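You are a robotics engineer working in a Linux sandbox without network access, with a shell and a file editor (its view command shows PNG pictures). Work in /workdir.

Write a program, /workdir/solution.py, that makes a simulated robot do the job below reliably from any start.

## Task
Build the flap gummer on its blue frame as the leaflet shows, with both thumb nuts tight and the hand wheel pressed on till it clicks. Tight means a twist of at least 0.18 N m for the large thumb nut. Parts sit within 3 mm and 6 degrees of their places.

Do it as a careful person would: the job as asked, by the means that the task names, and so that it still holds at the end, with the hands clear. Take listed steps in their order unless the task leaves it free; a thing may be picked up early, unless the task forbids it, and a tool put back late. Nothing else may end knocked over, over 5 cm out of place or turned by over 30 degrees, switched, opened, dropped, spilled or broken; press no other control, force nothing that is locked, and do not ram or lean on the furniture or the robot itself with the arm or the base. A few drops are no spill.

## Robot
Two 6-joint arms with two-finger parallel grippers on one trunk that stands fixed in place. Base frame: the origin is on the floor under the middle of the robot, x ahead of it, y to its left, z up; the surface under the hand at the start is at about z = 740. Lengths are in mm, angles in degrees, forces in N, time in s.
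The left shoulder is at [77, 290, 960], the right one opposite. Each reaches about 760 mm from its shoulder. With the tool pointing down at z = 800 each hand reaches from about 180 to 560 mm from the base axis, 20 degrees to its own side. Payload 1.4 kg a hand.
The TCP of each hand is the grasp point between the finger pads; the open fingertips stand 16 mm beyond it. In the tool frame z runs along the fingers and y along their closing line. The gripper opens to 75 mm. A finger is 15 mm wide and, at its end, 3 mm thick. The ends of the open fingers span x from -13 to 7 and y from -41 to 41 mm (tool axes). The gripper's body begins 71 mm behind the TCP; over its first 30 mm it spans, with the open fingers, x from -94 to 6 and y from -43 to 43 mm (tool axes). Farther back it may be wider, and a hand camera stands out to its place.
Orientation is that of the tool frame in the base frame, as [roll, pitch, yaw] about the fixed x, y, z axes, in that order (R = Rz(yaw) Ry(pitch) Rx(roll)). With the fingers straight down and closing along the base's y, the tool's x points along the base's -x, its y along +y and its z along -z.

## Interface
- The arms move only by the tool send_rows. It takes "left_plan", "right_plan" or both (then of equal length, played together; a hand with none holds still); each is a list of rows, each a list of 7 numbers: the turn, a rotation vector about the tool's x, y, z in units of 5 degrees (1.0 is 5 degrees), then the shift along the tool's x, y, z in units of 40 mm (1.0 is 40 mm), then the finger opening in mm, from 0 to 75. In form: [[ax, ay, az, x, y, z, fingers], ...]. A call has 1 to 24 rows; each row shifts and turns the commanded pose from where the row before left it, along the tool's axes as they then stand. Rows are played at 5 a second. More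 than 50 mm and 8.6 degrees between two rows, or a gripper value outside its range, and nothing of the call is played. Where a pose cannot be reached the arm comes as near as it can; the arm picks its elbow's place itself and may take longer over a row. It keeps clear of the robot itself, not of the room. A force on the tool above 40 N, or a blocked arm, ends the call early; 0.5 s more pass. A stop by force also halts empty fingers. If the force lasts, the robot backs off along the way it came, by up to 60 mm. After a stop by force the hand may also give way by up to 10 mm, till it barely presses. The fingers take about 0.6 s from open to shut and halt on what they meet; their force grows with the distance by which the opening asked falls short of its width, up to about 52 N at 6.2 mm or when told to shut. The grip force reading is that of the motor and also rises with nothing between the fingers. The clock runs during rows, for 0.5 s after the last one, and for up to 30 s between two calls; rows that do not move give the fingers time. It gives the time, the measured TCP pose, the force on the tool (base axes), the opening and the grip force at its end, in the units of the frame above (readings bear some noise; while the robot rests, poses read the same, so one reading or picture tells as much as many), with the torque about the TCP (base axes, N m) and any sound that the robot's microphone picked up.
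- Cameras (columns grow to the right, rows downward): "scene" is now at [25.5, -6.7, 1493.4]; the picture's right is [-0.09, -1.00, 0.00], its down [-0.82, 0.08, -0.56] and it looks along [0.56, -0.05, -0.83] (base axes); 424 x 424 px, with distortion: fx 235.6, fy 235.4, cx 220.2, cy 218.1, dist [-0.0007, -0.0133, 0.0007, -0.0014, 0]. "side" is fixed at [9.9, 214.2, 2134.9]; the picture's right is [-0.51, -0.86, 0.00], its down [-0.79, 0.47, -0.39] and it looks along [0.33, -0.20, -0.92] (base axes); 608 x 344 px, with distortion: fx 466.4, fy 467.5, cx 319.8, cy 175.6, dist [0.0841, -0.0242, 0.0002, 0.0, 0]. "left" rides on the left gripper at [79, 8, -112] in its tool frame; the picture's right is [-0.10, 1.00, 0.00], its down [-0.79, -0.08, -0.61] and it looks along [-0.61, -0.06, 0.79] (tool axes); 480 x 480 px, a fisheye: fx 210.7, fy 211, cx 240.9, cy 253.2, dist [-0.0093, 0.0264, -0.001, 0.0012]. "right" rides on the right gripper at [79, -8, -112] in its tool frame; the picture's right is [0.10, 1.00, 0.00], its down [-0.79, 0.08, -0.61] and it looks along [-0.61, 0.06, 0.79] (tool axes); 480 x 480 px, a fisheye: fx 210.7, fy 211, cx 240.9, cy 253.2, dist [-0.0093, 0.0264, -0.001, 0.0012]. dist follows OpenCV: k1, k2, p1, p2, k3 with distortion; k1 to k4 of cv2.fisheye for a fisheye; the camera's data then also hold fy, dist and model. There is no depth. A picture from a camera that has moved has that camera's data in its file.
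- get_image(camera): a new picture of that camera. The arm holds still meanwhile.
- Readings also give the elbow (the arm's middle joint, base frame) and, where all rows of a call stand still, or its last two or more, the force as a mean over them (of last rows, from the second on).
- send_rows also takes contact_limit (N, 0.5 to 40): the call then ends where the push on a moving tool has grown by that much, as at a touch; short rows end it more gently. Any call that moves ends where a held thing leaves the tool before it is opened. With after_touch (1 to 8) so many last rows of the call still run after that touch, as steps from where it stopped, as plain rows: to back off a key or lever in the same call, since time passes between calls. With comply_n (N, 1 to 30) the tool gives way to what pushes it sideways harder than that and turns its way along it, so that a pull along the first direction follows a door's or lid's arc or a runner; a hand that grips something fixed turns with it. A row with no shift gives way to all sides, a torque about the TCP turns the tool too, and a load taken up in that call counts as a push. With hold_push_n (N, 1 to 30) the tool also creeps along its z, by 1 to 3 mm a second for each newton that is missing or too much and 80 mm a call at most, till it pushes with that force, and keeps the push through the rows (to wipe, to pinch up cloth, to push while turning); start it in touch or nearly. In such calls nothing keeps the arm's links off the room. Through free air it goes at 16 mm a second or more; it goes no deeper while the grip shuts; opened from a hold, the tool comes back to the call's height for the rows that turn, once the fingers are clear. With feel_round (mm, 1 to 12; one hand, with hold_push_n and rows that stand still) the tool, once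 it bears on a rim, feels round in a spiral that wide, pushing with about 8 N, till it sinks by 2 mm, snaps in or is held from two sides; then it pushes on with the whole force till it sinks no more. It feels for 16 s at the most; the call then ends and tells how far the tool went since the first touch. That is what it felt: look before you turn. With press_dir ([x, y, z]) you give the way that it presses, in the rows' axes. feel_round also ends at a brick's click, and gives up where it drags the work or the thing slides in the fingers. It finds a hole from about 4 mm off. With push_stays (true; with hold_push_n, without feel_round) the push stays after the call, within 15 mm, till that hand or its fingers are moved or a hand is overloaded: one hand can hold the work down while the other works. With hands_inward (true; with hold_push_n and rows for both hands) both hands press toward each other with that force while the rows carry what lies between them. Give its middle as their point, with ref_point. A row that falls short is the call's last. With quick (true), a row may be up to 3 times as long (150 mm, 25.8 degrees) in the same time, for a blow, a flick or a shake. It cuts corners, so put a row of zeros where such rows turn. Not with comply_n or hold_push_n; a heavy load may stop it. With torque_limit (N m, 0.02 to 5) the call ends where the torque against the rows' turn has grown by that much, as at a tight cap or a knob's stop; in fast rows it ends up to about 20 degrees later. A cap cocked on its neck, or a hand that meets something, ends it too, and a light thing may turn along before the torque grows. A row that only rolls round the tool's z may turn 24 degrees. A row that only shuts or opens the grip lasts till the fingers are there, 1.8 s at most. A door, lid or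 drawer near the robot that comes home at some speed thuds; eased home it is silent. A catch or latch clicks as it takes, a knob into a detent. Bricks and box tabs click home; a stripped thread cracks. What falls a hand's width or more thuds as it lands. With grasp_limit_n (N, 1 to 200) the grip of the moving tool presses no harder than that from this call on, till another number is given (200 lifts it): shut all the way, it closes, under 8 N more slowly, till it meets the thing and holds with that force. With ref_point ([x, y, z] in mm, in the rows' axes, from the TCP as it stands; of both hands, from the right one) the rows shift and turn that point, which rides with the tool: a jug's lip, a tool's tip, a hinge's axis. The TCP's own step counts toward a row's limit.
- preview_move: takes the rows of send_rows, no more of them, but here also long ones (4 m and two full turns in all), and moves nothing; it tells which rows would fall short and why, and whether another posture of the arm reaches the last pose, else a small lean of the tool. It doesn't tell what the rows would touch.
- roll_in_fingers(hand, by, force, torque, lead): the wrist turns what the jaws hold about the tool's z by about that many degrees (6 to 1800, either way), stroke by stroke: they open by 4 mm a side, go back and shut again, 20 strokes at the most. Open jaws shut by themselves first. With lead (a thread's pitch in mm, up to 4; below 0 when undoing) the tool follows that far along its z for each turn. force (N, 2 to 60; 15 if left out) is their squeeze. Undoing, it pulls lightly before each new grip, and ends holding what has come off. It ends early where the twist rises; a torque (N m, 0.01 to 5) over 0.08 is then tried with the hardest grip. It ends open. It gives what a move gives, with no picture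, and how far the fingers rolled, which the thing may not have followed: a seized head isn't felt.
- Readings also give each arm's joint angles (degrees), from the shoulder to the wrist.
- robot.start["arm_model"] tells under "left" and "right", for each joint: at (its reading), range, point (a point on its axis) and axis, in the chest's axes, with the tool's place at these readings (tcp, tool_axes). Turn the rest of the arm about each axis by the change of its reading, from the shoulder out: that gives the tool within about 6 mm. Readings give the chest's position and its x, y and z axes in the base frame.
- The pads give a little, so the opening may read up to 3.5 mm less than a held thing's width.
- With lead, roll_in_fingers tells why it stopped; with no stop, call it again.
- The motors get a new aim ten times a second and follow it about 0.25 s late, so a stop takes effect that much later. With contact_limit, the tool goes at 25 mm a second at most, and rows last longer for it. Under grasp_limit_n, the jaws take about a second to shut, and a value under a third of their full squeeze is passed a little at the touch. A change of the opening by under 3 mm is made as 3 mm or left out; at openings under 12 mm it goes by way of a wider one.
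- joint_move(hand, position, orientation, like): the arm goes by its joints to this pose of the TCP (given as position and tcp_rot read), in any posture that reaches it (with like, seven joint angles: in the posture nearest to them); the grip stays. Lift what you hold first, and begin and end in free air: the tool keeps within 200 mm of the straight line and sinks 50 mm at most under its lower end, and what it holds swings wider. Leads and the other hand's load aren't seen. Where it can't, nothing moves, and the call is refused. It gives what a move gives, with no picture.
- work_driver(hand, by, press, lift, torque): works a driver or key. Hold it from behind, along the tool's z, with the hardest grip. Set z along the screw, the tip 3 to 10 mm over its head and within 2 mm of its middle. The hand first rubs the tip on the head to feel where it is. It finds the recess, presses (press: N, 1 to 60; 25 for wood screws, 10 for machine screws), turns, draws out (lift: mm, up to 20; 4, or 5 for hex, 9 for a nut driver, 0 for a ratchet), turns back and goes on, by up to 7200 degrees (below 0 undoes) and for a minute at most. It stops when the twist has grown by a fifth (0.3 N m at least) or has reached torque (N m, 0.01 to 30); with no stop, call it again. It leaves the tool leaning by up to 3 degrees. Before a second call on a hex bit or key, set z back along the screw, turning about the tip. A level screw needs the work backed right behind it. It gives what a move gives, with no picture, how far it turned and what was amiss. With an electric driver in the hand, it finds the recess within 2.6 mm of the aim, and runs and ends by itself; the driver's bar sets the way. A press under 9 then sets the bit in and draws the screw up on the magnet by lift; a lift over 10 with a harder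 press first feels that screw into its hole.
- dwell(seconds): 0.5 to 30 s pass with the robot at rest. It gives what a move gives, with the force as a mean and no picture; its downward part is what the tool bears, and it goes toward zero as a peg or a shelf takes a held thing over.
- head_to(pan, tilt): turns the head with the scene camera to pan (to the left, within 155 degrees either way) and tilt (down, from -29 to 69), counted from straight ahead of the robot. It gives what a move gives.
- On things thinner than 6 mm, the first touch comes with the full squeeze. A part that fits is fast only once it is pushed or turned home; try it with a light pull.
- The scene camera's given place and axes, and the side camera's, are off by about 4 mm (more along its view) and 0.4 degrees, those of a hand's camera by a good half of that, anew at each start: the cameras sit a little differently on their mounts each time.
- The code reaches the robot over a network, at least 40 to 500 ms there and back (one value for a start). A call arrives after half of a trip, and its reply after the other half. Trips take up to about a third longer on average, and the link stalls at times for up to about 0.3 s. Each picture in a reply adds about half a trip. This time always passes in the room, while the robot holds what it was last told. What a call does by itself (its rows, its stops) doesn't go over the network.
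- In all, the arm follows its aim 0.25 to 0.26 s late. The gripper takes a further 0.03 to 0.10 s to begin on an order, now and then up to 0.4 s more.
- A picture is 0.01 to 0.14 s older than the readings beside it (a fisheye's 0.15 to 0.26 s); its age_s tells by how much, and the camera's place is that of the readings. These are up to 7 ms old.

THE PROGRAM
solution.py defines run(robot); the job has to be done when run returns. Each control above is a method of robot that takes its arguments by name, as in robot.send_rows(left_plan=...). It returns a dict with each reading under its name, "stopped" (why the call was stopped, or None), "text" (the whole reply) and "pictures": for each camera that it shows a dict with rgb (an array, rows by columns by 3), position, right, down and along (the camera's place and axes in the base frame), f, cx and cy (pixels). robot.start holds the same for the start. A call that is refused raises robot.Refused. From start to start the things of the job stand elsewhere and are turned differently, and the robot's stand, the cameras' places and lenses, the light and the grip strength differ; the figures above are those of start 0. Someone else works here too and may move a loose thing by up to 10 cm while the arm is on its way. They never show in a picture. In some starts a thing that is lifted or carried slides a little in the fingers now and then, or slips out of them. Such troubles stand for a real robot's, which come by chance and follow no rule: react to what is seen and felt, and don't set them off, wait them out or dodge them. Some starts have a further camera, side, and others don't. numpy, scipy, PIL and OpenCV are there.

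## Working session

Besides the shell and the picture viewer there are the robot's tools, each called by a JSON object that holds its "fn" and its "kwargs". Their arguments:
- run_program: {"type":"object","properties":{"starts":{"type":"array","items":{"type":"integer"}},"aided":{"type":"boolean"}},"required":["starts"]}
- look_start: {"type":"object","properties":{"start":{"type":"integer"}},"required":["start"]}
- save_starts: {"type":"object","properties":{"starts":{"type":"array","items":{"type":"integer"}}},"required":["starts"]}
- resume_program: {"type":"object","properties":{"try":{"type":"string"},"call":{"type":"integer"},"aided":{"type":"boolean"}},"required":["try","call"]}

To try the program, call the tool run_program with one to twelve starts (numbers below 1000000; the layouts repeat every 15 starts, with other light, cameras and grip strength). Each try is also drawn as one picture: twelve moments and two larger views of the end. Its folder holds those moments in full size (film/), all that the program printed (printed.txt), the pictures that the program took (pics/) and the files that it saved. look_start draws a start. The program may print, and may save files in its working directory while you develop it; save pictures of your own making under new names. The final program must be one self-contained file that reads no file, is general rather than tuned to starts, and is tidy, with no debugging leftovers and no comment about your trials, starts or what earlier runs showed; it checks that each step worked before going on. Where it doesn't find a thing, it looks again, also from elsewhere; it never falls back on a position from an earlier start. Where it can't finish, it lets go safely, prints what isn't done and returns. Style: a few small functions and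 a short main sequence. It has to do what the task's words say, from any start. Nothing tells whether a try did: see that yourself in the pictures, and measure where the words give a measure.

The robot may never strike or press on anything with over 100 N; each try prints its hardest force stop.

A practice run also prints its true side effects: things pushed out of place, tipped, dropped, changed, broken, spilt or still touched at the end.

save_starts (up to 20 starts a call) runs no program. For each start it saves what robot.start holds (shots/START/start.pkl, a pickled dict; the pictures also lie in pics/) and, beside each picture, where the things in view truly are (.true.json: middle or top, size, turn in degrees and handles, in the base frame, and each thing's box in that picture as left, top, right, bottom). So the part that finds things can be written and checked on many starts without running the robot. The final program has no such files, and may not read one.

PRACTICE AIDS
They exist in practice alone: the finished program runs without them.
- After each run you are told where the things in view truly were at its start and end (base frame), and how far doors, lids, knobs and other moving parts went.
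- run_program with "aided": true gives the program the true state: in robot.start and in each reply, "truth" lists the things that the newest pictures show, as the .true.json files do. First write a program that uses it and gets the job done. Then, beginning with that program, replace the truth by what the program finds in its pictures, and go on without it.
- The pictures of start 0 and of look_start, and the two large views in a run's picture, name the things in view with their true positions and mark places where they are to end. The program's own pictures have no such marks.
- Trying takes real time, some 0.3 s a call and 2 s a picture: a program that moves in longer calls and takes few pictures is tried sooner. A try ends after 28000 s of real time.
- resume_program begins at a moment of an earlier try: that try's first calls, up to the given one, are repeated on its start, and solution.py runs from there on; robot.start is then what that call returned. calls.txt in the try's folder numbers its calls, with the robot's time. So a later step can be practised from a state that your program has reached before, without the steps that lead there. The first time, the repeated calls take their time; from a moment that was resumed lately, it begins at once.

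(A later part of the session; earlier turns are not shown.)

```bash
cd /workdir && cat src/e_finding.py
```

```text
# ---------------------------------------------------------------- finding things

LYING = np.array([1.5, 1.5, 10, 10, 10, 5])
CELL = 2.0


class TopView:
    """A view laid flat on the bench, as if seen from straight above."""

    def __init__(self, view, size=460):
        self.view, self.eye, self.size = view, view.pose[:3, 3], size
        ahead = view.pose[:3, :3] @ [0, -.35, .94]
        middle = self.eye[:2] + 200 * ahead[:2]
        steps = (np.arange(size) - size / 2) * CELL
        self.steps = np.float32(middle[:, None] + steps)
        pixels = view.project(carry(inv(view.pose).astype(np.float32), self.grid))
        rgb, self.seen = view.sample(pixels), view.inside(pixels) & ~view.hidden(pixels)
        around = cv2.medianBlur((rgb.mean(-1) * 100).clip(0, 255).astype(np.uint8), 81).astype(np.float32) / 100
        self.tint = np.float16(tint(rgb / around.clip(.6, 1.5)[..., None]))
        slope = ((cv2.Sobel(rgb, -1, 1, 0) + 1j * cv2.Sobel(rgb, -1, 0, 1)) ** 2).sum(-1) / (rgb.mean(-1) + .3) ** 2
        slope *= self.seen / (np.abs(slope) + 1)
        self.slope = cv2.GaussianBlur(slope.real, (0, 0), .8) + 1j * cv2.GaussianBlur(slope.imag, (0, 0), .8)
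        self.seen &= norm(self.grid - self.eye) < 560
        self.plain = self.seen & (np.abs(self.slope) < .08) & (np.abs(tint(rgb)) < [.2, .08, .55]).all(-1)
        self.busy = self.seen & (cv2.blur(np.abs(self.slope), (25, 25)) > .03)

    @property
    def grid(self):
        return np.dstack(np.broadcast_arrays(self.steps[0], self.steps[1][:, None], np.float32(BENCH)))

    def at(self, chart, places):
        return cv2.remap(np.uint8(chart), np.float32(places - self.steps[:, 0]) / CELL, None, cv2.INTER_NEAREST)

    def shows(self, place, radius):
        """Whether most of the bench around a place is in this view."""
        return self.at(self.seen, place[:2] + radius * np.array([[(0, 0), (.7, 0), (-.7, 0), (0, .7), (0, -.7)]])).sum() > 3

    def candidates(self, kind, most, bench=None):
        """Likely poses of a kind of thing, with scores for its colour and outline."""
        _, rest, level, colour, symmetry = KINDS[kind][:5]
        shape, wanted = SHAPES[kind], np.array(COLOURS[colour], np.float32)
        scale = (self.eye[2] - BENCH) / (self.eye[2] - BENCH - rest - level)
        off = ((self.tint - wanted) / np.float32([.15 + .3 * abs(wanted[0]), .2, .6]))[..., np.isfinite(wanted)]
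        alike = self.seen * np.exp(-(off ** 2).sum(-1) / 2)
        level_points = np.abs(shape.points[:, 2] - level) < (16 if kind == "block" else .5)
        rim = np.flatnonzero(level_points & (np.abs(shape.tangents[:, 2]) < .1))
        rim = rim[np.linspace(0, len(rim) - 1, 40).astype(int)]
        body = np.vstack([solid.corners for solid in shape.solids if solid.colour == list(COLOURS).index(colour)])
        area = body.min(0) + np.ptp(body, axis=0) * np.mgrid[.2:.8:4j, .2:.8:3j, 0:1].reshape(3, -1).T
        possible = self.busy & (cv2.dilate(alike, np.ones((int(shape.radius / 6) + 1,) * 2)) > .5)
        spots = np.flatnonzero(possible & (bench.at(bench.top, self.grid) if bench else True))[::1 + int(shape.radius / 35)].astype(np.int32)
        yaws = np.arange(0, symmetry or 1, 30 if kind in ("frame", "block") else 400 / shape.radius)
        scores = np.zeros((len(yaws), len(spots)), np.float32)
        for score, rotation in zip(scores, about("z", yaws)):
            on_rim, on_area = (np.int32(np.round(points @ rotation.T * scale / CELL) @ [1, self.size, 0])[:, None] + spots
                               for points in (shape.points[rim], area))
            due = -np.conj(shape.tangents[rim] @ rotation.T @ [1, 1j, 0]).astype(np.complex64) ** 2
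            outline = (due @ self.slope.take(on_rim, mode="clip")).real / len(rim)
            score += (outline + (colour != "steel") * .3) * alike.take(on_area, mode="clip").mean(0)
        places = self.eye + (self.grid.reshape(-1, 3)[spots] - self.eye) / scale - level * UP
        best, found = scores.max(0), []
        while len(found) < most and (best > .17).any():
            i = best.argmax()
            found.append((pose(about("z", yaws[scores[:, i].argmax()]), places[i]), best[i]))
            best = best * (norm(places - places[i]) > max(25, shape.radius / 2))
        return found


def in_axes(where, spread):
    """A spread of turns and shifts along the base's axes, in the axes of a pose."""
    return np.sqrt(np.square(spread, dtype=float).reshape(2, 3) @ where[:3, :3] ** 2).ravel()


def examine(view, kind, guess, reach=8, others=(), spread=LYING, yaws=None):
    """The best fit of a thing near a guess whose turn is uncertain."""
    shape = SHAPES[kind]
    middle = shift(*carry(guess, shape.middle)[0])
    yaws = yaws or range(0, KINDS[kind].period or 1, 15 if kind in ("frame", "block") else 180)
    try:
        slid = sorted((slide(view, shape, middle @ pose(about("z", yaw)) @ inv(middle) @ guess, reach, others) for yaw in yaws),
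                      key=lambda item: -item[1])
        blurs = (4, 3, 1.5, .8) if shape.radius > 60 else (2, 1.2, .8)
        return max((refine(view, shape, where, in_axes(where, spread), others, blurs) for where, _ in slid[:2]),
                   key=lambda fit: fit.share)
    except Trouble:
        return Fit(view, guess, 0, None)


def agreeing(kind, fits, within):
    """The mean share of those fits that agree with each other, and the good ones among them."""
    if not fits:
        return 0, []
    off = np.array([[difference(a.pose, alike(kind, b.pose, a.pose)) for b in fits] for a in fits])
    agree, shares = (norm(off[..., 3:]) < within) & (norm(off[..., :3]) < 15), np.array([fit.share for fit in fits])
    shares = shares * agree[(agree @ shares ** 4).argmax()]
    return shares.sum() / (len(fits) + .5), [fits[i] for i in np.argsort(-shares) if shares[i] > .7 * shares.max()]


def frame_fits(views, others=()):
    """Fits of the frame in all the views that show it, even if the cameras' places are still rough."""
    tops, rough = [TopView(view) for view in views], np.array([5, 5, 10, 25, 25, 20])
    fits = [examine(top.view, "frame", guess, 40, others, rough) for top in tops for guess, _ in top.candidates("frame", 2)]
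    best = max(fits, key=lambda fit: fit.share, default=None)
    if best is None or best.share < .3:
        raise Trouble("the frame is not to be seen")
    guess = levelled("frame", best.pose)
    fits += [examine(top.view, "frame", guess, 50, others, rough, (-7, 0, 7)) for top in tops if top.shows(guess[:3, 3], 60)]
    return agreeing("frame", list({fit.view: fit for fit in sorted(fits, key=lambda fit: fit.share)}.values()), 60)[1]


def nearest_views(tops, place, radius):
    return [top.view for top in sorted(tops, key=lambda top: norm(top.eye - place)) if top.shows(place, radius)]


def confirm(tops, kind, guess, others=(), most=4, yaws=None):
    """Fits a thing in the nearest views that show its place."""
    radius = SHAPES[kind].radius
    views = nearest_views(tops, guess[:3, 3], radius)[:most]
    return agreeing(kind, [examine(view, kind, guess, 9 + radius / 6, others, yaws=yaws) for view in views], 20)


def identify(tops, kind, place, others, ways):
    """Tries a thing in these stances, and turned all ways, at a place where something shows. Gives a sighting."""
    radius = SHAPES[kind].radius
    turns = [range(0, 360 if way[2, 2] < .9 else KINDS[kind].period or 1, int(np.clip(600 / radius, 7, 20))) for way in ways]
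    fits = [examine(view, kind, on_bench(*place[:2], 0) @ way, 14 + radius / 5, others, yaws=yaws)
            for view in nearest_views(tops, place, radius)[:2] for way, yaws in zip(ways, turns)]
    tried = [confirm(tops, kind, levelled(kind, fit.pose), others, 3, [0])
             for fit in sorted(fits, key=lambda fit: -fit.share)[:3] if fit.share > .2]
    share, fits = max(tried, key=lambda item: item[0], default=(0, []))
    return share, kind, fits


def sightings(tops, bench, kinds, others=()):
    """Things of these kinds in the top views, each as its support, its kind and its fits."""
    found = []
    for kind in kinds:
        count, groups = KINDS[kind].count, []
        rest = sorted((item for top in tops for item in top.candidates(kind, count + 1, bench)), key=lambda item: -item[1])
        while rest:
            same = norm(np.array([(guess - rest[0][0])[:2, 3] for guess, _ in rest])) < 15 + SHAPES[kind].radius * .4
            group, rest = (list(itertools.compress(rest, which)) for which in (same, ~same))
            groups.append((sum(score for _, score in group[:3]), group[0][0]))
        groups = [(score, guess) for score, guess in groups if "roller" in kind or bench.around(Thing(kind, guess).corners, far=40) > .3]
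        for score, guess in sorted(groups, key=lambda item: -item[0])[:count + 3]:
            share, fits = confirm(tops, kind, guess, others)
            found.append((share * score ** .5, kind, fits))
    return found


class Bench:
    """A map of the bench: what lies behind its front edge, and where its top shows bare."""
    STEP, SIZE = 4, 500

    def __init__(self, tops, frame):
        self.places = np.float32((np.mgrid[:self.SIZE, :self.SIZE][::-1].transpose(1, 2, 0) - self.SIZE / 2) * self.STEP)
        seen, plain = self.votes(tops)
        hull = ConvexHull(self.places[self.joined(plain > .55 * seen, frame)])
        lengths = norm(np.diff(hull.points[hull.simplices], axis=1))[:, 0]
        front = hull.equations[(lengths * hull.equations[:, 2].clip(-1, 1)).argmax()]
        self.top = self.places @ front[:2] + front[2] < 0
        self.bare, self.strange = self.top & (plain > .3 * seen), self.top

    def joined(self, chart, frame):
        """The part of a chart that hangs together with the frame's place."""
        labels = cv2.connectedComponents(cv2.erode(np.uint8(chart), np.ones((3, 3))) | self.covered([frame.corners], 50))[1]
        return labels == self.at(labels, frame.place)

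    def votes(self, tops, things=()):
        """For each cell, in how many views it shows beside these things, and in how many it looks plain."""
        seen = plain = 0
        for top in tops:
            rays = [thing.corners - top.eye for thing in things]
            free = 1 - self.covered([top.eye + ray * (BENCH - top.eye[2]) / np.minimum(ray[:, 2:], -40) for ray in rays], 8)
            seen, plain = seen + free * top.at(top.seen, self.places), plain + free * top.at(top.plain, self.places)
        return seen, plain

    def spots(self, tops, things):
        """The places of small things in these views which the known things do not explain."""
        seen, plain = self.votes(tops, things)
        strange = cv2.morphologyEx(np.uint8(self.top & (plain < .45 * seen)), cv2.MORPH_OPEN, np.ones((4, 4)))
        _, _, sizes, middles = cv2.connectedComponentsWithStats(strange)
        places = [np.r_[(middle - self.SIZE / 2) * self.STEP, BENCH] for size, middle in zip(sizes, middles) if size[4] < 1200]
        return [place for place in places if self.around(place[None], 44, 68) > .3]

    def cells(self, places):
        return np.int32(places[..., :2] / self.STEP + self.SIZE / 2 + .5).clip(0, self.SIZE - 1)

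    def at(self, chart, places):
        return chart[tuple(np.moveaxis(self.cells(places), -1, 0)[::-1])]

    def covered(self, corners, margin=0):
        """The cells under each of these sets of points."""
        chart = np.zeros((self.SIZE, self.SIZE), np.uint8)
        for points in corners:
            cv2.fillConvexPoly(chart, cv2.convexHull(self.cells(points)), 1)
        return cv2.dilate(chart, cv2.getStructuringElement(cv2.MORPH_ELLIPSE, (margin // self.STEP * 2 + 1,) * 2))

    def around(self, corners, near=16, far=28):
        """How much of the top is bare around these points."""
        return self.bare[self.covered([corners], far) > self.covered([corners], near)].mean()

    def account_for(self, tops, things):
        """What the known things cover or hide counts as bare."""
        seen, plain = self.votes(tops, things)
        bare = (plain > .3 * seen) | self.covered([thing.corners for thing in things], 16) | (seen == 0) & (norm(self.places) < 750)
        self.bare = self.top & self.joined(cv2.morphologyEx(bare, cv2.MORPH_CLOSE, np.ones((4, 4))), things[0])
        self.strange = cv2.dilate(cv2.erode(np.uint8(self.top > self.bare), np.ones((8, 8))), np.ones((20, 20)))

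    def room(self, corners, edge=True):
        """For each cell, how far it is from strange things, from these sets of points and from the bench's edge."""
        free = self.bare if edge else self.bare | cv2.dilate(np.uint8(~self.top), np.ones((7, 7)))
        return cv2.distanceTransform(np.uint8(free > self.covered(corners)), cv2.DIST_L2, 5) * self.STEP


def align_camera(hand, views):
    """Corrects the camera's place on the gripper by how the fingers show in its pictures."""
    fingers = Shape(*finger(-1, hand.gap, colour="black")[:2], *finger(1, hand.gap, colour="black")[:2])
    fits = [refine(view, fingers, hand.tool_at(view.joints), [.2, .2, .2, 3, 3, 3], None, (4, 3, 2, 1, .8)) for view in views]
    best = sorted(fits, key=lambda fit: -fit.share)[:5]
    hand.mount = shift(*-np.median([(hand.mount @ fit.in_camera)[:3, 3] for fit in best], 0)) @ hand.mount


def calibrate(hands, seen):
    """Finds the joints' zero errors, and the things' poses, with which all the fits of each thing agree."""
    things = [thing for thing, _ in seen]
    index, fits = zip(*[(i, fit) for i, (_, fits) in enumerate(seen) for fit in fits])
    views = list({id(fit.view): fit.view for fit in fits}.values())
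    start, in_camera = np.array([thing.pose for thing in things]), np.array([fit.in_camera for fit in fits])
    for where, i, fit in zip(in_camera, index, fits):
        where[:] = inv(fit.view.pose) @ alike(things[i].kind, fit.pose, start[i])
    floor = np.diag(np.square([.4, .4, .4, 1.5, 1.5, 1.5]))
    weights = np.array([np.linalg.cholesky(inv(inv(fit.certainty / 4 + 1e-4 * np.eye(6)) + floor)).T for fit in fits])
    weights[[KINDS[things[i].kind].period == 0 for i in index], :, 2] = 0

    def errors(values):
        for hand, offsets in zip(hands, values[:12].reshape(2, 6)):
            hand.offsets = offsets
        moves = values[12:].reshape(-1, 3)
        poses = pose(about("z", moves[:, 2]) @ start[:, :3, :3], start[:, :3, 3] + moves * [1, 1, 0])
        for thing, where in zip(things, poses):
            thing.put(where)
        cameras = {id(view): view.pose for view in views}
        off = difference(np.array([cameras[id(fit.view)] for fit in fits]) @ in_camera, poses[list(index)])
        return np.r_[np.einsum("ijk,ik->ij", weights, off).ravel(), values[:12] / np.tile([.7, 1, 1, 2, 2, 2], 2), values[12:] / 50]

    values = np.r_[hands[0].offsets, hands[1].offsets, np.zeros(3 * len(things))]
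    errors(least_squares(errors, values, loss="soft_l1", x_scale="jac", max_nfev=15).x)


def overlap(a, b):
    """Whether the middle of one thing lies within the outline of the other, or nearly."""
    return any((np.abs(carry(inv(p.pose) @ q.pose, q.shape.middle)[0] - p.shape.middle)
                < p.shape.high - p.shape.middle + 12).all() for p, q in ((a, b), (b, a)))


def newcomer(things, kind, fits):
    """The thing that these fits show, if one of its kind is missing and its place is not taken."""
    if fits and missing(things, kind):
        new = Thing(kind, levelled(kind, fits[0].pose))
        return None if any(overlap(new, thing) for thing in things if thing.kind in KINDS) else new


def add_things(things, found, least):
    """Adds the likeliest of the sightings; gives the new things with their fits."""
    added = []
    for support, kind, fits in sorted(found, key=lambda item: -item[0]):
        if support > least and (new := newcomer(things, kind, fits)):
            things.append(new)
            added.append((new, fits))
    return added


def missing(things, kind):
    return sum(thing.kind == kind for thing in things) < KINDS[kind].count


def add_furniture(tops, things):
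    """Adds the rest under the feed table, and the rack, on which the brass roller lies beside the red one."""
    kinds, added = {thing.kind: thing.pose for thing in things if not thing.on}, []
    if "table" in kinds and "rest" not in kinds:
        things.append(Thing("rest", kinds["table"] @ shift(z=-KINDS["table"].rest)))
    if "red roller" in kinds and missing(things, "brass roller"):
        racks = [Thing("rack", kinds["red roller"] @ shift(0, s * 40, -KINDS["red roller"].rest)) for s in BOTH]
        tried = [confirm(tops, "brass roller", kinds["red roller"] @ shift(0, s * 80), [*things, rack])
                 for s, rack in zip(BOTH, racks)]
        (share, fits), rack = max(zip(tried, racks), key=lambda item: item[0][0])
        added = add_things(things, [(share, "brass roller", fits)], .15)
        things += [rack] if added and "rack" not in kinds else []
    return added
```

```bash
cd /workdir && cat src/f_planning.py src/g_handling.py
```

```text
# ---------------------------------------------------------------- planning

Grasp = collections.namedtuple("Grasp", "tool width cost")
Leg = collections.namedtuple("Leg", "hand grasp opening source target")
PAD = shift(2, 0, -9)
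UPRIGHT_REACH = 436


def clearance(points, things):
    """How far each set of points keeps from the things and the robot's mount, which count as solid down to the bench."""
    gaps = np.full(points.shape[:-1], 25.0)
    for thing in [*things, Thing("mount", on_bench(0, 0, 0))]:
        shape, where, corners = thing.shape, thing.pose, thing.corners
        near = ((points > corners.min(0) - [25, 25, 200]) & (points < corners.max(0) + 25)).all(-1)
        if near.any():
            normals = shape.normals @ where[:3, :3].T
            offsets = shape.offsets + normals @ where[:3, 3] + 1e3 * (normals[:, 2] < -.3)
            outside = points[near].astype(np.float32) @ normals.T.astype(np.float32) - offsets.astype(np.float32)
            gaps[near] = np.minimum(gaps[near], np.maximum.reduceat(outside, shape.first, 1).min(1))
    return gaps.min(-1)


@functools.lru_cache
def grasps(kind):
    """The ways to hold a part, with the tool's pose in the part's axes. Those at 45 degrees also suit a fallen part."""
    found, tip, size = [], finger(1, 0)[0].corners, SHAPES[kind].high
    flips = (0, 180) if KINDS[kind].period == 360 else (0,)
    tilts = (*range(-50, 51, 10), -45, 45, 53, 56, 59, *([-135, 135] if kind == "block" else []))
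    for axis, width, height, lowest, reach in KINDS[kind].grips:
        half, usual = size[int(axis == "x")], axis == KINDS[kind].grips[0][0]
        for flip, tilt in itertools.product(flips, tilts):
            offs = {-reach: 5, reach: 5, 0: 0} | ({3 - half: 12} if tilt >= 50 and "roller" not in kind else {})
            for off, cost in offs.items():
                tool = pose(about("y", -tilt) @ DOWN, (off, 0, height)) @ PAD
                x, _, z = carry(tool, tip).T
                beyond = max(0, (x * np.sign(tilt)).max() - half + .5) * np.sign(tilt) * (tilt % 90 == 45)
                raised = max(0, lowest - z.min()) if abs(tilt) < 90 else min(0, size[2] - .5 - z.max())
                found.append(Grasp(pose(about("z", flip + 90 * (axis == "x"))) @ shift(-beyond, 0, raised) @ tool,
                                   width, cost + 3 * (not usual)))
    return found


def strain(hand, tools, rise, steepest=62):
    """How awkward it is for an arm to take these poses and to rise straight up from them."""
    tilts = np.degrees(np.arccos(-tools[..., 2, 2].clip(-1, 1)))
    costs, able = np.full(tilts.shape, np.inf), tilts < steepest
    margins = np.minimum(hand.margin(tools[able]), hand.margin(shift(z=rise) @ tools[able]))
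    costs[able] = np.where(margins > 1.5, 8 * np.exp(-np.abs(margins) / 8), np.inf)
    return costs + (tilts / 40) ** 2


def crowding(hand, tool, gap, things, least):
    """How near the hand comes to the things and the bench at this pose, as a cost."""
    hull = hand.hull(hand.joints_for(tool), gap)
    heights = hull[:, 2] - BENCH
    room = min(clearance(hull, things), np.where(norm(hull - tool[:3, 3]) < 60, 10 * heights + 20, heights - 1).min())
    return 5 * np.exp(-room / 3) if room > least else np.inf


class Station:
    """Places at which a part may rest, with what it costs to have each hand and grasp there. The fingers open by
    play on each side; at a place that is askew, they turn the part by that much as they shut."""

    def __init__(self, hands, kind, places, things, rise=30, play=8, least=2, askew=0, steepest=62):
        self.hands, self.grasps, self.things, self.least = hands, grasps(kind), things, least
        self.poses = np.reshape(places, (-1, 1, 4, 4)) @ symmetries(kind)
        self.tools = self.poses[:, :, None] @ np.array([grasp.tool for grasp in self.grasps])
        askew = np.radians(np.abs(askew) + np.zeros(len(self.poses)))[:, None]
        widths = [grasp.width for grasp in self.grasps] / np.cos(askew) + 15 * np.tan(askew)
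        self.openings = np.minimum(widths + 2 * play, 75)
        extra = np.where(widths < 68, 25 * askew, np.inf)[:, None]
        self.costs = np.array([strain(hand, self.tools, rise, steepest) + extra for hand in hands])
        self.checked = np.zeros(self.costs.shape, bool)

    def best(self):
        """The cost for each place and each pair of hand and grasp."""
        return np.hstack(self.costs.min(2))

    def check(self, place, pair):
        """Gives the part's best pose for this pair, and whether its cost already included the crowding."""
        side, grasp = divmod(pair, len(self.grasps))
        at = side, place, self.costs[side, place, :, grasp].argmin(), grasp
        known, self.checked[at] = self.checked[at], True
        if not known:
            self.costs[at] += crowding(self.hands[side], self.tools[at[1:]], self.openings[place, grasp], self.things, self.least)
        return self.poses[at[1:3]], known


def route(*stations):
    """The cheapest way of a part through these stations, as its cost and its legs."""
    hands, ways = stations[0].hands, stations[0].grasps
    price = np.tile([grasp.cost for grasp in ways], len(hands)) + 8
    for _ in range(800):
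        totals, choices = np.zeros(1), []
        for here, there in zip(stations, stations[1:]):
            holding = totals[:, None] + here.best() + price
            arriving = holding.min(0) + there.best()
            totals = arriving.min(1)
            choices.insert(0, (here, there, holding.argmin(0), arriving.argmin(1)))
        if not np.isfinite(totals.min()):
            break
        place, legs, sure = totals.argmin(), [], True
        for here, there, origins, pairs in choices:
            pair, (side, grasp) = pairs[place], divmod(pairs[place], len(ways))
            (target, a), (source, b) = there.check(place, pair), here.check(origins[pair], pair)
            place, sure = origins[pair], sure and a and b
            legs.insert(0, Leg(hands[side], ways[grasp], here.openings[place, grasp], source, target))
        if sure:
            return totals.min(), legs
    return np.inf, []


def start_station(work, part):
    askew = [0] if "roller" in part.kind or not KINDS[part.kind].period else [0, -15, 15, -30, 30, -42, 42]
    places = pose(about("z", askew) @ part.pose[:3, :3], part.place)
    return Station(work.hands, part.kind, places, work.besides(part), askew=askew)


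def seat_station(work, kind, where, things):
    """A part's seat; a nut needs a hand that stands upright over it and can turn all round."""
    rise = max(KINDS[kind].gates, default=0) + 12 + BENCH - where[..., 2, 3].max()
    station = Station(work.hands, kind, where, things, max(rise, 25), 3, -2, steepest=5 if kind == "nut" else 62)
    for hand, costs in zip(work.hands, station.costs):
        costs += np.inf if kind == "nut" and norm((where[:3, 3] - hand.shoulder)[:2]) > UPRIGHT_REACH + 20 else 0
    return station


def free_station(work, part, ways):
    """Free places on the bench at which a part may be set down in these stances."""
    bench, shape, places = work.bench, part.shape, []
    room = bench.room([*work.reserved, *(thing.corners for thing in work.besides(part))])
    reach = np.min([norm(bench.places - hand.shoulder[:2]) for hand in work.hands], 0)
    merit = np.where(room > 20 + shape.high[:2].min(), np.minimum(room - shape.radius, 45) - np.abs(reach - 390) / 6, -np.inf)
    while len(places) < 36 and merit.max() > -150:
        places.append(bench.places.reshape(-1, 2)[merit.argmax()])
        merit[norm(bench.places - places[-1]) < 50] = -np.inf
    poses = [on_bench(*place, yaw) @ shift(z=-carry(way, shape.corners)[:, 2].min()) @ way
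             for place in places for way in ways for yaw in range(0, KINDS[part.kind].period or 1, 30)]
    poses = [where for where in poses if bench.at(room, carry(where, shape.points[::5])).min() > 20]
    return Station(work.hands, part.kind, poses or [on_bench(2000, 0, 0)], work.besides(part))


def plan(work, part, goal, direct=True):
    """The cost and the legs that take a part to its goal, straight or by way of free places."""
    source = start_station(work, part)
    routes = [route(source, goal) if direct else (np.inf, [])]
    if routes[0][0] > 21 and "roller" not in part.kind:
        upright = free_station(work, part, stances(part.kind)[:1])
        first = free_station(work, part, stances(part.kind)[1:3]) if part.pose[2, 2] < -.5 else upright
        routes += [route(source, first, goal)]
        routes += [route(source, first, upright, goal)] if routes[1][0] > 36 else []
    return min(routes, key=lambda item: item[0])


# ---------------------------------------------------------------- handling parts

class Work:
    """The robot's hands and what is known about the bench."""

    def __init__(self, robot):
        self.hands, self.frame = [Hand(robot, "left"), Hand(robot, "right")], Thing("frame", on_bench(0, 0, 0))
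        self.things, self.bench, self.reserved, self.disturbed = [self.frame], None, [], False

    @property
    def mounted(self):
        return [thing for thing in self.things if thing.on is self.frame]

    @property
    def loose(self):
        return [thing for thing in self.besides(self.frame) if thing.kind in KINDS and not thing.on]

    def besides(self, *things):
        return [thing for thing in self.things if thing not in things]

    def in_frame(self, part):
        return (inv(self.frame.pose) @ part.pose)[:3, 3]


def lifted(tool, height):
    return shift(z=height - tool[2, 3]) @ tool


def park(work, hand):
    joints = np.array([60 * hand.side, -25, 15, -10, 0, 0.0])
    if np.abs(hand.joints - joints).max() > 8:
        cross(work, hand, hand.tool_at(joints))


def travel(work, hand, goal):
    """Takes a hand up, over everything and down to a pose, once the other hand is out of the way."""
    park(work, work.hands[hand.side > 0])
    cross(work, hand, goal)


def cross(work, hand, goal):
    start, load = hand.pose, carry(hand.held.local, hand.held.shape.points[::9]) if hand.held else np.zeros((1, 3))
    for height in max(start[2, 3], goal[2, 3]) + np.arange(0, 260, 20):
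        over = np.linspace(*(hand.nearest(lifted(tool, height)) for tool in (start, goal)), 24)
        points = np.hstack([hand.hull(over, max(hand.gap, hand.opening)), carry(hand.tool_at(over), load)])
        low, inner = points[points[..., 2] < BENCH + 150], hand.tool_at(over)[:, :2, 3]
        midway = (norm(low[:, :2] - inner[0]) > 130) & (norm(low[:, :2] - inner[-1]) > 130)
        if (clearance(points, work.besides(hand.held)).min() > 18 and points[..., 2].min() > BENCH + 50
                and not (work.bench and work.bench.at(work.bench.strange, low[midway]).any())):
            break
    hand.glide([*hand.way(start, lifted(start, height)), *over, *hand.way(lifted(goal, height), goal)])
    hand.jump(hand.aim)


def track(work, view, thing, spread, reach=0, guess=None):
    """Fits a thing in a view near where it is thought to be."""
    kind, others = KINDS[thing.kind], work.besides(thing)
    guess, start = thing.pose if guess is None else guess, thing.pose
    spread = np.where(["roller" not in thing.kind, 1, kind.period, 1, 1, 1], spread, .01)
    try:
        if reach:
            guess = start = slide(view, thing.shape, guess, reach, others)[0]
        return refine(view, thing.shape, guess, spread, others, start=start)
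    except Trouble:
        return Fit(view, guess, 0, None)


def see_frame(work, view, reach=0):
    frame = work.frame
    guess, fits = levelled("frame", frame.pose), []
    for wider, yaw in ((reach, 0), (10, 0), (25, 0), (25, -5), (25, 5)):
        fits.append(track(work, view, frame, [1, 1, 3, 5, 5, 4], wider, guess @ pose(about("z", yaw))))
        if fits[-1].share > .38:
            break
    fit = max(fits, key=lambda fit: fit.share)
    if fit.share < .27:
        raise Trouble("the frame is not where it was")
    frame.put(fit.pose)


def see_held(work, view):
    """Measures how the held part lies in the fingers, which leave it free only along their pads."""
    hand, part = view.hand, view.hand.held
    closing, start, fits = np.abs(part.local[1, :3]), part.local, []
    for tilt, x, z in ((0, 0, 0), (0, -5, 0), (0, 5, 0), (0, 0, 5), (-12, 0, 0), (12, 0, 0)):
        part.local = inv(PAD) @ pose(about("y", tilt), (x, 0, z)) @ PAD @ start
        fits.append(track(work, view, part, np.r_[.7 + 3 * closing, 3 - 2.6 * closing]))
        if fits[0].share > .48:
            break
    fit = max(fits, key=lambda fit: fit.share + .04 * (fit is fits[0]))
    part.put(fit.pose, hand)
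    if fit.share < .25:
        part.local = start
        raise Trouble(f"the {part.kind} is not in the fingers as it was")


def see_lying(work, hand, part, reach):
    """Measures where a part lies, and which way round."""
    view, flips = hand.look(), (0, 180) if KINDS[part.kind].period == 360 and reach > 9 else (0,)
    spread = in_axes(part.pose, [1, 1, 6, reach / 2 + 1, reach / 2 + 1, 2.5])
    fit = max((track(work, view, part, spread, reach, pose(about("z", flip) @ part.pose[:3, :3], part.place)) for flip in flips),
              key=lambda fit: fit.share)
    if fit.share < .33:
        raise Trouble(f"the {part.kind} is not where it was")
    part.put(fit.pose)


def pick(work, part, leg):
    """Takes a part up, unless it turns out to lie so differently that a new plan is due."""
    hand, grasp, expected = leg.hand, leg.grasp, part.pose
    approach = inv(part.pose) @ leg.source @ grasp.tool

    def goal():
        return pose((levelled(part.kind, part.pose) @ approach)[:3, :3], (part.pose @ approach)[:3, 3])

    hand.opening = 75
    travel(work, hand, shift(z=75) @ goal())
    see_lying(work, hand, part, 20)
    off = difference(expected, part.pose)
    if norm(off[:3]) > 12 or norm(off[3:]) > 15 or hand.margin(goal()) < .5:
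        part.put(levelled(part.kind, part.pose))
        return False
    hand.opening = next((gap for gap in range(min(75, round(grasp.width) + 36), int(leg.opening), -6)
                         if clearance(carry(goal(), finger_points(gap)), work.besides(part)) > 8), leg.opening)
    hand.move(shift(z=part.corners[:, 2].max() + 22 - goal()[2, 3]) @ goal(), .6)
    see_lying(work, hand, part, 0)
    hand.move(goal(), .3)
    hand.settle(goal(), goal()[:3, 3], np.array([2, 2, 2, 1.5, 1.5, 1.2]), tries=3)
    off = difference(hand.pose, goal()) * [0, 1, 0, 1, 0, 1]
    hand.grip(grasp.width - 3 if part.kind == "buffer" else 0)
    if abs(hand.gap - grasp.width + 1) > 3.5 or hand.reply[hand.name + "_grip_force"] < 4:
        raise Trouble(f"the fingers did not get the {part.kind}")
    hand.held = part
    part.put(hand.pose @ nudge(off) @ inv(grasp.tool), hand)
    hand.move(shift(z=35) @ hand.pose, .6)
    return True


def holding(hand, where):
    """The tool's pose that brings the held part to where."""
    return where @ inv(hand.held.local)


def let_go(hand, on=None, play=5, away=40 * UP):
    part, hand.held = hand.held, None
    part.put(part.pose, on)
    hand.grip(min(75, hand.gap + 2 * play))
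    hand.move(shift(*away) @ hand.pose, .5, False)


def lower(hand, goal, free=True):
    """Goes to a pose in short stages, each of which makes up for the error of the one before."""
    for stage in line(hand.pose, goal, 24):
        hand.move(stage, .3, free)


def set_down(work, hand, where):
    part = hand.held
    travel(work, hand, holding(hand, shift(z=30) @ where))
    with contextlib.suppress(Trouble):
        see_held(work, hand.look())
    lower(hand, holding(hand, shift(z=8) @ where))
    hand.move(holding(hand, shift(z=-3) @ where), .2, False)
    let_go(hand, play=8)
    part.put(levelled(part.kind, part.pose))


def line_up(work, hand, where, dip):
    """Brings the held part to a pose in the frame's axes, by what the camera sees of both."""
    turns = min(1.5, 45 / hand.held.shape.radius)
    for _ in range(2):
        view, before = hand.look(), hand.joints
        see_held(work, view)
        see_frame(work, view)
        goal = work.frame.pose @ where
        hand.settle(holding(hand, goal), goal[:3, 3], np.array([1.2, 1.2, turns, .6, .6, .6]), dip, 4)
        if np.abs(hand.joints - before).max() < .7:
            break


def enter(work, hand, seat, gate, depth=4):
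    """Lines the held part up over the mouth of a fit and lowers it in; tries to either side if it catches."""
    part, mouth = hand.held, shift(z=gate - seat[2, 3]) @ seat
    for x, y in ((0, 0), (0, 0), (.9, 0), (-.9, 0), (0, 1.3), (0, -1.3), (1.7, 0), (-1.7, 0)):
        lower(hand, holding(hand, work.frame.pose @ shift(z=7) @ mouth))
        line_up(work, hand, shift(x, y) @ mouth, True)
        hand.dip(part.place, work.in_frame(part)[2] - gate + 10)
        if work.in_frame(part)[2] < max(gate - depth, seat[2, 3] + 2.5):
            return
    raise Trouble(f"the {part.kind} does not go in")


def arrive(work, hand, where):
    """Brings the held part to a pose in the frame's axes, from afar."""
    travel(work, hand, holding(hand, work.frame.pose @ where))
    view = hand.look()
    see_held(work, view)
    see_frame(work, view, 12)


def mount(work, hand, seat):
    """Lowers the held part to its seat and lets go of it."""
    part, frame = hand.held, work.frame
    gates, level = KINDS[part.kind].gates, seat[2, 3]
    arrive(work, hand, shift(z=gates[0] + 30 - level) @ seat)
    for gate in gates:
        enter(work, hand, seat, gate)
    for _ in range(3):
        lower(hand, holding(hand, frame.pose @ shift(z=-5) @ seat), False)
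        if work.in_frame(part)[2] < level + 2.5:
            return let_go(hand, frame, 3.5, (gates[0] + 15 - level) * UP)
        line_up(work, hand, shift(z=work.in_frame(part)[2] + 1 - level) @ seat, False)
    raise Trouble(f"the {part.kind} sticks on its way down")


def seated(work, hand, part, seat):
    """Looks whether a part sits at its seat."""
    part.put(work.frame.pose @ seat, work.frame)
    view = hand.look()
    see_frame(work, view)
    fit = track(work, view, part, [2, 2, 2, 2, 2, 2])
    off = difference(part.pose, fit.pose)
    return fit.share > .22 and norm(off[:3]) < 6 and norm(off[3:]) < 6
```

```bash
cd /workdir && cat src/h_survey.py src/i_frame.py src/j_fasten.py src/k_main.py
```

```text
# ---------------------------------------------------------------- looking over the bench

# Where the left hand looks from, and mirrored the right: swing and reach from the shoulder, tilt and turn of the tool.
TOUR = [(110, 340, 15, 0), (90, 300, 5, -20), (75, 440, 30, 0), (50, 330, 10, 30), (40, 470, 35, -10), (15, 330, 10, 0),
        (10, 480, 35, 45), (-10, 330, 5, 50), (-20, 480, 40, -10), (-25, 400, 20, -60), (-45, 470, 40, 20), (-55, 330, 10, -30)]


def glance(work, hand, swing, reach, tilt, spin):
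    """A view from high over the bench."""
    around = about("z", swing)
    travel(work, hand, pose(around @ about("z", spin) @ about("y", -tilt) @ DOWN, hand.shoulder + around @ [reach, 0, -35]))
    return hand.look()


def look_at(work, place):
    """Views of a place from two sides, by the nearer hand."""
    hand = min(work.hands, key=lambda hand: norm(hand.shoulder - place))
    x, y, _ = place - hand.shoulder
    swing, reach = np.degrees(np.arctan2(y, x)), np.clip(np.hypot(x, y) - 40, 260, 570)
    return [glance(work, hand, swing + s * 2500 / reach, reach, (reach - 260) / 7, -s * 25) for s in BOTH]


def find_frame(work, views):
    """Finds the frame, and with its help the errors of the arms."""
    for hand in work.hands:
        align_camera(hand, [view for view in views if view.hand is hand][:8])
    fits = frame_fits(views, work.mounted)
    work.frame.put(levelled("frame", fits[0].pose))
    calibrate(work.hands, [(work.frame, fits)])
    return [(work.frame, fits)]


def look_closer(work, tops, found):
    """Goes through the weak sightings and the unexplained spots for what is still missing."""
    bench, ways = work.bench, {kind: stances(kind)[:None if work.disturbed else 1] for kind in KINDS}
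    work.things = things = work.besides(*[part for part in work.loose if part.shape.radius < 45 and bench.around(part.corners) < .7])
    found = found + [identify(tops, kind, place, things, ways[kind])
                     for kind in KINDS if missing(things, kind) for place in bench.spots(tops, things)]
    tried, visited = [], [np.zeros(3)]
    for support, kind, fits in sorted(found, key=lambda item: -item[0]):
        new = newcomer(things, kind, fits)
        if new and support > .15 and len(visited) < 8 and min(norm(hand.shoulder - new.place) for hand in work.hands) < 840:
            if norm(visited - new.place).min() > 60:
                visited.append(new.place)
                tops += [TopView(view) for view in look_at(work, new.place)]
            share, _, fits = identify(tops, kind, new.place, things, ways[kind])
            tried.append((share * min(1, bench.around(new.corners) + .3) ** 2, kind, fits))
            add_things(things, tried, .42)
    add_things(things, tried, .3)


def survey(work):
    """Looks over the whole bench and finds all that is not yet mounted."""
    views = []
    for hand in work.hands:
        hand.opening = 75
        views += [glance(work, hand, swing * hand.side, reach, tilt, spin * hand.side) for swing, reach, tilt, spin in TOUR]
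    seen, tops = find_frame(work, views), [TopView(view) for view in views]
    work.things, work.bench = work.besides(*work.loose), Bench(tops, work.frame)
    things = work.things
    found = sightings(tops, work.bench, [kind for kind in KINDS if missing(things, kind) and kind != "brass roller"], things)
    calibrate(work.hands, seen + add_things(things, found, .45) + add_furniture(tops, things))
    work.bench.account_for(tops, things)
    look_closer(work, tops, found)
    add_furniture(tops, work.things)
    work.bench.account_for(tops, work.things)


def search(work, kind, place):
    """Looks for a lost part around a place, and failing that all over the bench."""
    work.disturbed = True
    tops = [TopView(view) for view in look_at(work, place)]
    places = [spot for spot in work.bench.spots(tops, work.things) if norm((spot - place)[:2]) < 220]
    found = [identify(tops, kind, spot, work.things, stances(kind)) for spot in places]
    if not add_things(work.things, found + sightings(tops, work.bench, [kind], work.things), .38):
        survey(work)


# ---------------------------------------------------------------- bringing the frame within reach

OUTLINE = np.array([(x, y, 0) for x in range(-105, 106, 15) for y in range(-70, 71, 14) if abs(x) == 105 or abs(y) == 70])
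# The room that the hand wheel needs, and the friction of the frame on the bench: its force and its lever.
APRON = np.mgrid[105:171:13, -25:56:16, 0:1].reshape(3, -1).T
DRAG, LEVER = 20.0, 100.0


def way_to(start, site):
    """The frame's poses on its way to a site; it turns only when it has left its neighbours behind."""
    via = shift(*.35 * (site - start)[:3, 3]) @ start
    return np.array([start, *line(start, via, 16), *line(via, site, 16)])


def swept(path, margin):
    """The frame's corners along a path, and with a margin at its end."""
    return [*carry(path, OUTLINE), carry(path[-1], OUTLINE + margin * np.sign(OUTLINE)), carry(path[-1], APRON)]


def in_the_way(work, path):
    chart = work.bench.covered(swept(path, 14), 12)
    return [part for part in work.loose if part.kind not in ("brass roller", "red roller", "table")
            and work.bench.at(chart, part.corners).any()]


def choose_site(work):
    """The way to the place on the bench at which the frame is best put together."""
    bench, start, seats = work.bench, levelled("frame", work.frame.pose), dict(STEPS)
    x, y, yaw = np.mgrid[-300:61:12, -320:321:20, -180:181:15].reshape(3, -1)
    sites = pose(about("z", yaw) @ start[:3, :3], start[:3, 3] + np.c_[x, y, 0 * x])
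    studs = carry(sites, [seat[:3, 3] for kind, seat in STEPS if kind == "nut"])
    reach = np.min([norm((studs - hand.shoulder)[..., :2]) for hand in work.hands], 0).max(1)
    fixed = [thing.corners for thing in work.things if thing.kind in ("rack", "rest", "table")]
    room, margins = bench.room(fixed, False), bench.at(bench.room(fixed), carry(sites, OUTLINE)).min(1)
    costs = (np.hypot(x, y) / 25 + np.abs(yaw) / 12 + 5 * ((x != 0) | (y != 0) | (yaw != 0))
             + np.maximum(reach - UPRIGHT_REACH + 12, 0) / 1.5 + np.where(margins > 3, np.maximum(30 - margins, 0) / 5, np.inf))
    least, likely, best = min(8, bench.at(room, carry(start, OUTLINE)).min()), np.argsort(costs)[:3000], (np.inf, start[None])
    costs[likely] += np.hstack([2 * seat_station(work, "wheel", sites[some] @ seats["wheel"], []).best().min(1)
                                for some in np.array_split(likely, 30)])
    for i in likely[np.argsort(costs[likely])]:
        path = way_to(start, sites[i])
        if costs[i] < best[0] and bench.at(room, carry(path, OUTLINE)).min() >= least:
            cost = costs[i] + 2.5 * len(in_the_way(work, path))
            if cost < best[0]:
                best = min(best, (cost + hindrance(work, sites[i]), path), key=lambda item: item[0])
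    return best[1]


def hindrance(work, site):
    """What the rollers, which cannot be set down on the way, and the hand wheel cost beyond the least with the frame here."""
    seats, frame = dict(STEPS), [Thing("frame", site)]
    wheel = seat_station(work, "wheel", site @ shift(20) @ seats["wheel"], frame)
    routes = [route(wheel, wheel), *[route(start_station(work, part), seat_station(work, part.kind, site @ seats[part.kind], frame))
                                     for part in work.loose if "roller" in part.kind]]
    return sum(np.clip(cost - 15, 0, 200) for cost, _ in routes)


def best_handle(work, path):
    """The hand and the hold across two posts that take the frame farthest along a path, and how many poses far."""
    choices, others = [], work.besides(work.frame)
    for hand, end, flip, lean, tilt in itertools.product(work.hands, BOTH, (0, 180), (0, -8, 8, -16, 16), range(-30, 46, 15)):
        handle = pose(about("z", flip) @ about("x", lean) @ about("y", -tilt) @ DOWN, (90 * end, 15.4, 92)) @ PAD
        costs = strain(hand, path @ handle, 30)
        count = np.argmin([*np.isfinite(costs), False])
        if count > 1:
            choices.append((2 * (len(path) - count) + costs[:count].max() + (lean / 6) ** 2, count, hand, handle))
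    for _, count, hand, handle in sorted(choices, key=lambda choice: choice[0]):
        if all(np.isfinite(crowding(hand, where @ handle, 75, others, 5)) for where in path[:count:2]):
            return hand, handle, count
    raise Trouble("the frame is out of reach")


def take_frame(work, hand, handle):
    hand.opening = 75
    travel(work, hand, shift(z=85) @ work.frame.pose @ handle)
    see_frame(work, hand.look(), 20)
    hand.move(shift(z=45) @ work.frame.pose @ handle, .5)
    see_frame(work, hand.look())
    goal = work.frame.pose @ handle
    lower(hand, goal)
    hand.settle(goal, goal[:3, 3], np.array([2, 2, 2, 2, 2, 3]), tries=3)
    hand.grip(0)
    if not 54 < hand.gap < 68:
        raise Trouble("the fingers did not get the frame")


def drag(work, hand, path):
    """Slides the gripped frame along a path, leading the soft joints by what the friction takes."""
    frame, learned = work.frame, np.zeros(6)
    hold = inv(path[0]) @ hand.pose
    for before, after in zip(path, path[1:]):
        joints, step = hand.nearest(after @ hold), np.r_[(after - before)[:3, 3], LEVER * np.radians(difference(before, after)[2])]
        pull = DRAG * unit(step)
        hand.lead = learned + hand.give(joints, after[:3, 3] + 50 * UP, pull[:3], LEVER * pull[3] * UP)
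        hand.glide([joints], .3, False)
        learned = np.clip(learned + .4 * (joints - hand.joints), -6, 6)
        frame.put(levelled("frame", hand.pose @ inv(hold)))
        if abs(hand.gap - 61) > 9:
            raise Trouble("the frame slid in the fingers")


def release(hand, away=50 * UP):
    """Stops pushing, opens the fingers and takes them away."""
    hand.lead, hand.held = np.zeros(6), None
    hand.grip(hand.opening)
    hand.grip(min(75, hand.gap + 16))
    hand.move(shift(*away) @ hand.pose, .5, False)


def bring_frame(work):
    """Clears a way and slides the frame to where both hands can work on it."""
    for _ in range(6):
        path = choose_site(work)
        if norm(difference(path[0], path[-1])) < 1:
            break
        work.reserved = swept(path, 25)
        for part in sorted(in_the_way(work, path), key=lambda part: norm(part.place)):
            deliver(work, part.kind, path[-1] @ dict(STEPS)[part.kind], part)
        hand, handle, count = best_handle(work, path)
        with contextlib.suppress(Trouble):
            take_frame(work, hand, handle)
            drag(work, hand, path[:count] @ inv(path[0]) @ levelled("frame", work.frame.pose))
        release(hand, 70 * UP)
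        see_frame(work, hand.look(), 20)
    work.reserved = swept(work.frame.pose[None], 25)


# ---------------------------------------------------------------- thumb nuts and hand wheel

def screw_on(work, hand, seat):
    raise Trouble("no nuts yet")


def press_on(work, hand, seat):
    """Slides the held hand wheel on to the roller's shaft and presses till it clicks."""
    wheel, frame = hand.held, work.frame
    arrive(work, hand, shift(32, 0, 12) @ seat)
    for y, z in ((0, 0), (0, 0), (0, 1.3), (0, -1.3), (1.3, 0), (-1.3, 0)):
        hand.lead = np.zeros(6)
        lower(hand, holding(hand, frame.pose @ shift(19) @ seat))
        line_up(work, hand, shift(18, y, z) @ seat, False)
        for force in (0, 4, 8, 12, 16, 20, 25, 30):
            out = work.in_frame(wheel)[0] - seat[0, 3]
            if force > 4 and out > 11:
                break
            goal = holding(hand, frame.pose @ shift(max(out - 9, -3)) @ seat)
            hand.lead = hand.give(hand.joints, wheel.place, -force * frame.pose[:3, 0])
            hand.move(goal, .1, False)
            if "click" in hand.reply["text"]:
                hand.lead = np.zeros(6)
                hand.grip(0)
                return let_go(hand, frame, 8, frame.pose[:3, :3] @ [30, 0, 30])
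    raise Trouble("the hand wheel does not click")


# ---------------------------------------------------------------- the job

TRIES = 12


def recover(work, part, leg):
    """After a mishap: puts a part that is still held back where it came from, or else looks for it."""
    hand, place = leg.hand, part.place
    hand.lead = np.zeros(6)
    if hand.held and abs(hand.gap - leg.grasp.width) < 5:
        with contextlib.suppress(Trouble):
            hand.move(shift(z=max(0, BENCH + 150 - part.corners[:, 2].min())) @ hand.pose, .5, False)
            return set_down(work, hand, leg.source)
    release(hand)
    work.things.remove(part)
    search(work, part.kind, place)


def deliver(work, kind, seat, aside=None):
    """Takes a part of a kind to a seat. A part that is named is only set aside, to where that is easy later."""
    for _ in range(TRIES):
        parts = [part for part in work.loose if part.kind == kind and aside in (None, part)]
        if not parts:
            if aside:
                return
            survey(work)
            continue
        where = seat if aside else work.frame.pose @ seat
        plans = [plan(work, part, seat_station(work, kind, where, [] if aside else work.besides(part)), not aside) for part in parts]
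        (_, legs), part = min(zip(plans, parts), key=lambda item: item[0][0])
        if not legs:
            raise Trouble(f"the {kind} is out of reach")
        leg = legs[0]
        try:
            if not pick(work, part, leg):
                continue
            if len(legs) > 1:
                set_down(work, leg.hand, leg.target)
                if aside:
                    return
                continue
            fitted = seat @ inv(where) @ leg.target
            {"nut": screw_on, "wheel": press_on}.get(kind, mount)(work, leg.hand, fitted)
            if not seated(work, leg.hand, part, fitted):
                raise Trouble(f"the {kind} does not sit at its place")
            return
        except Trouble as trouble:
            print(f"{trouble}; trying again")
            recover(work, part, leg)
    raise Trouble(f"the {kind} could not be fitted")
```

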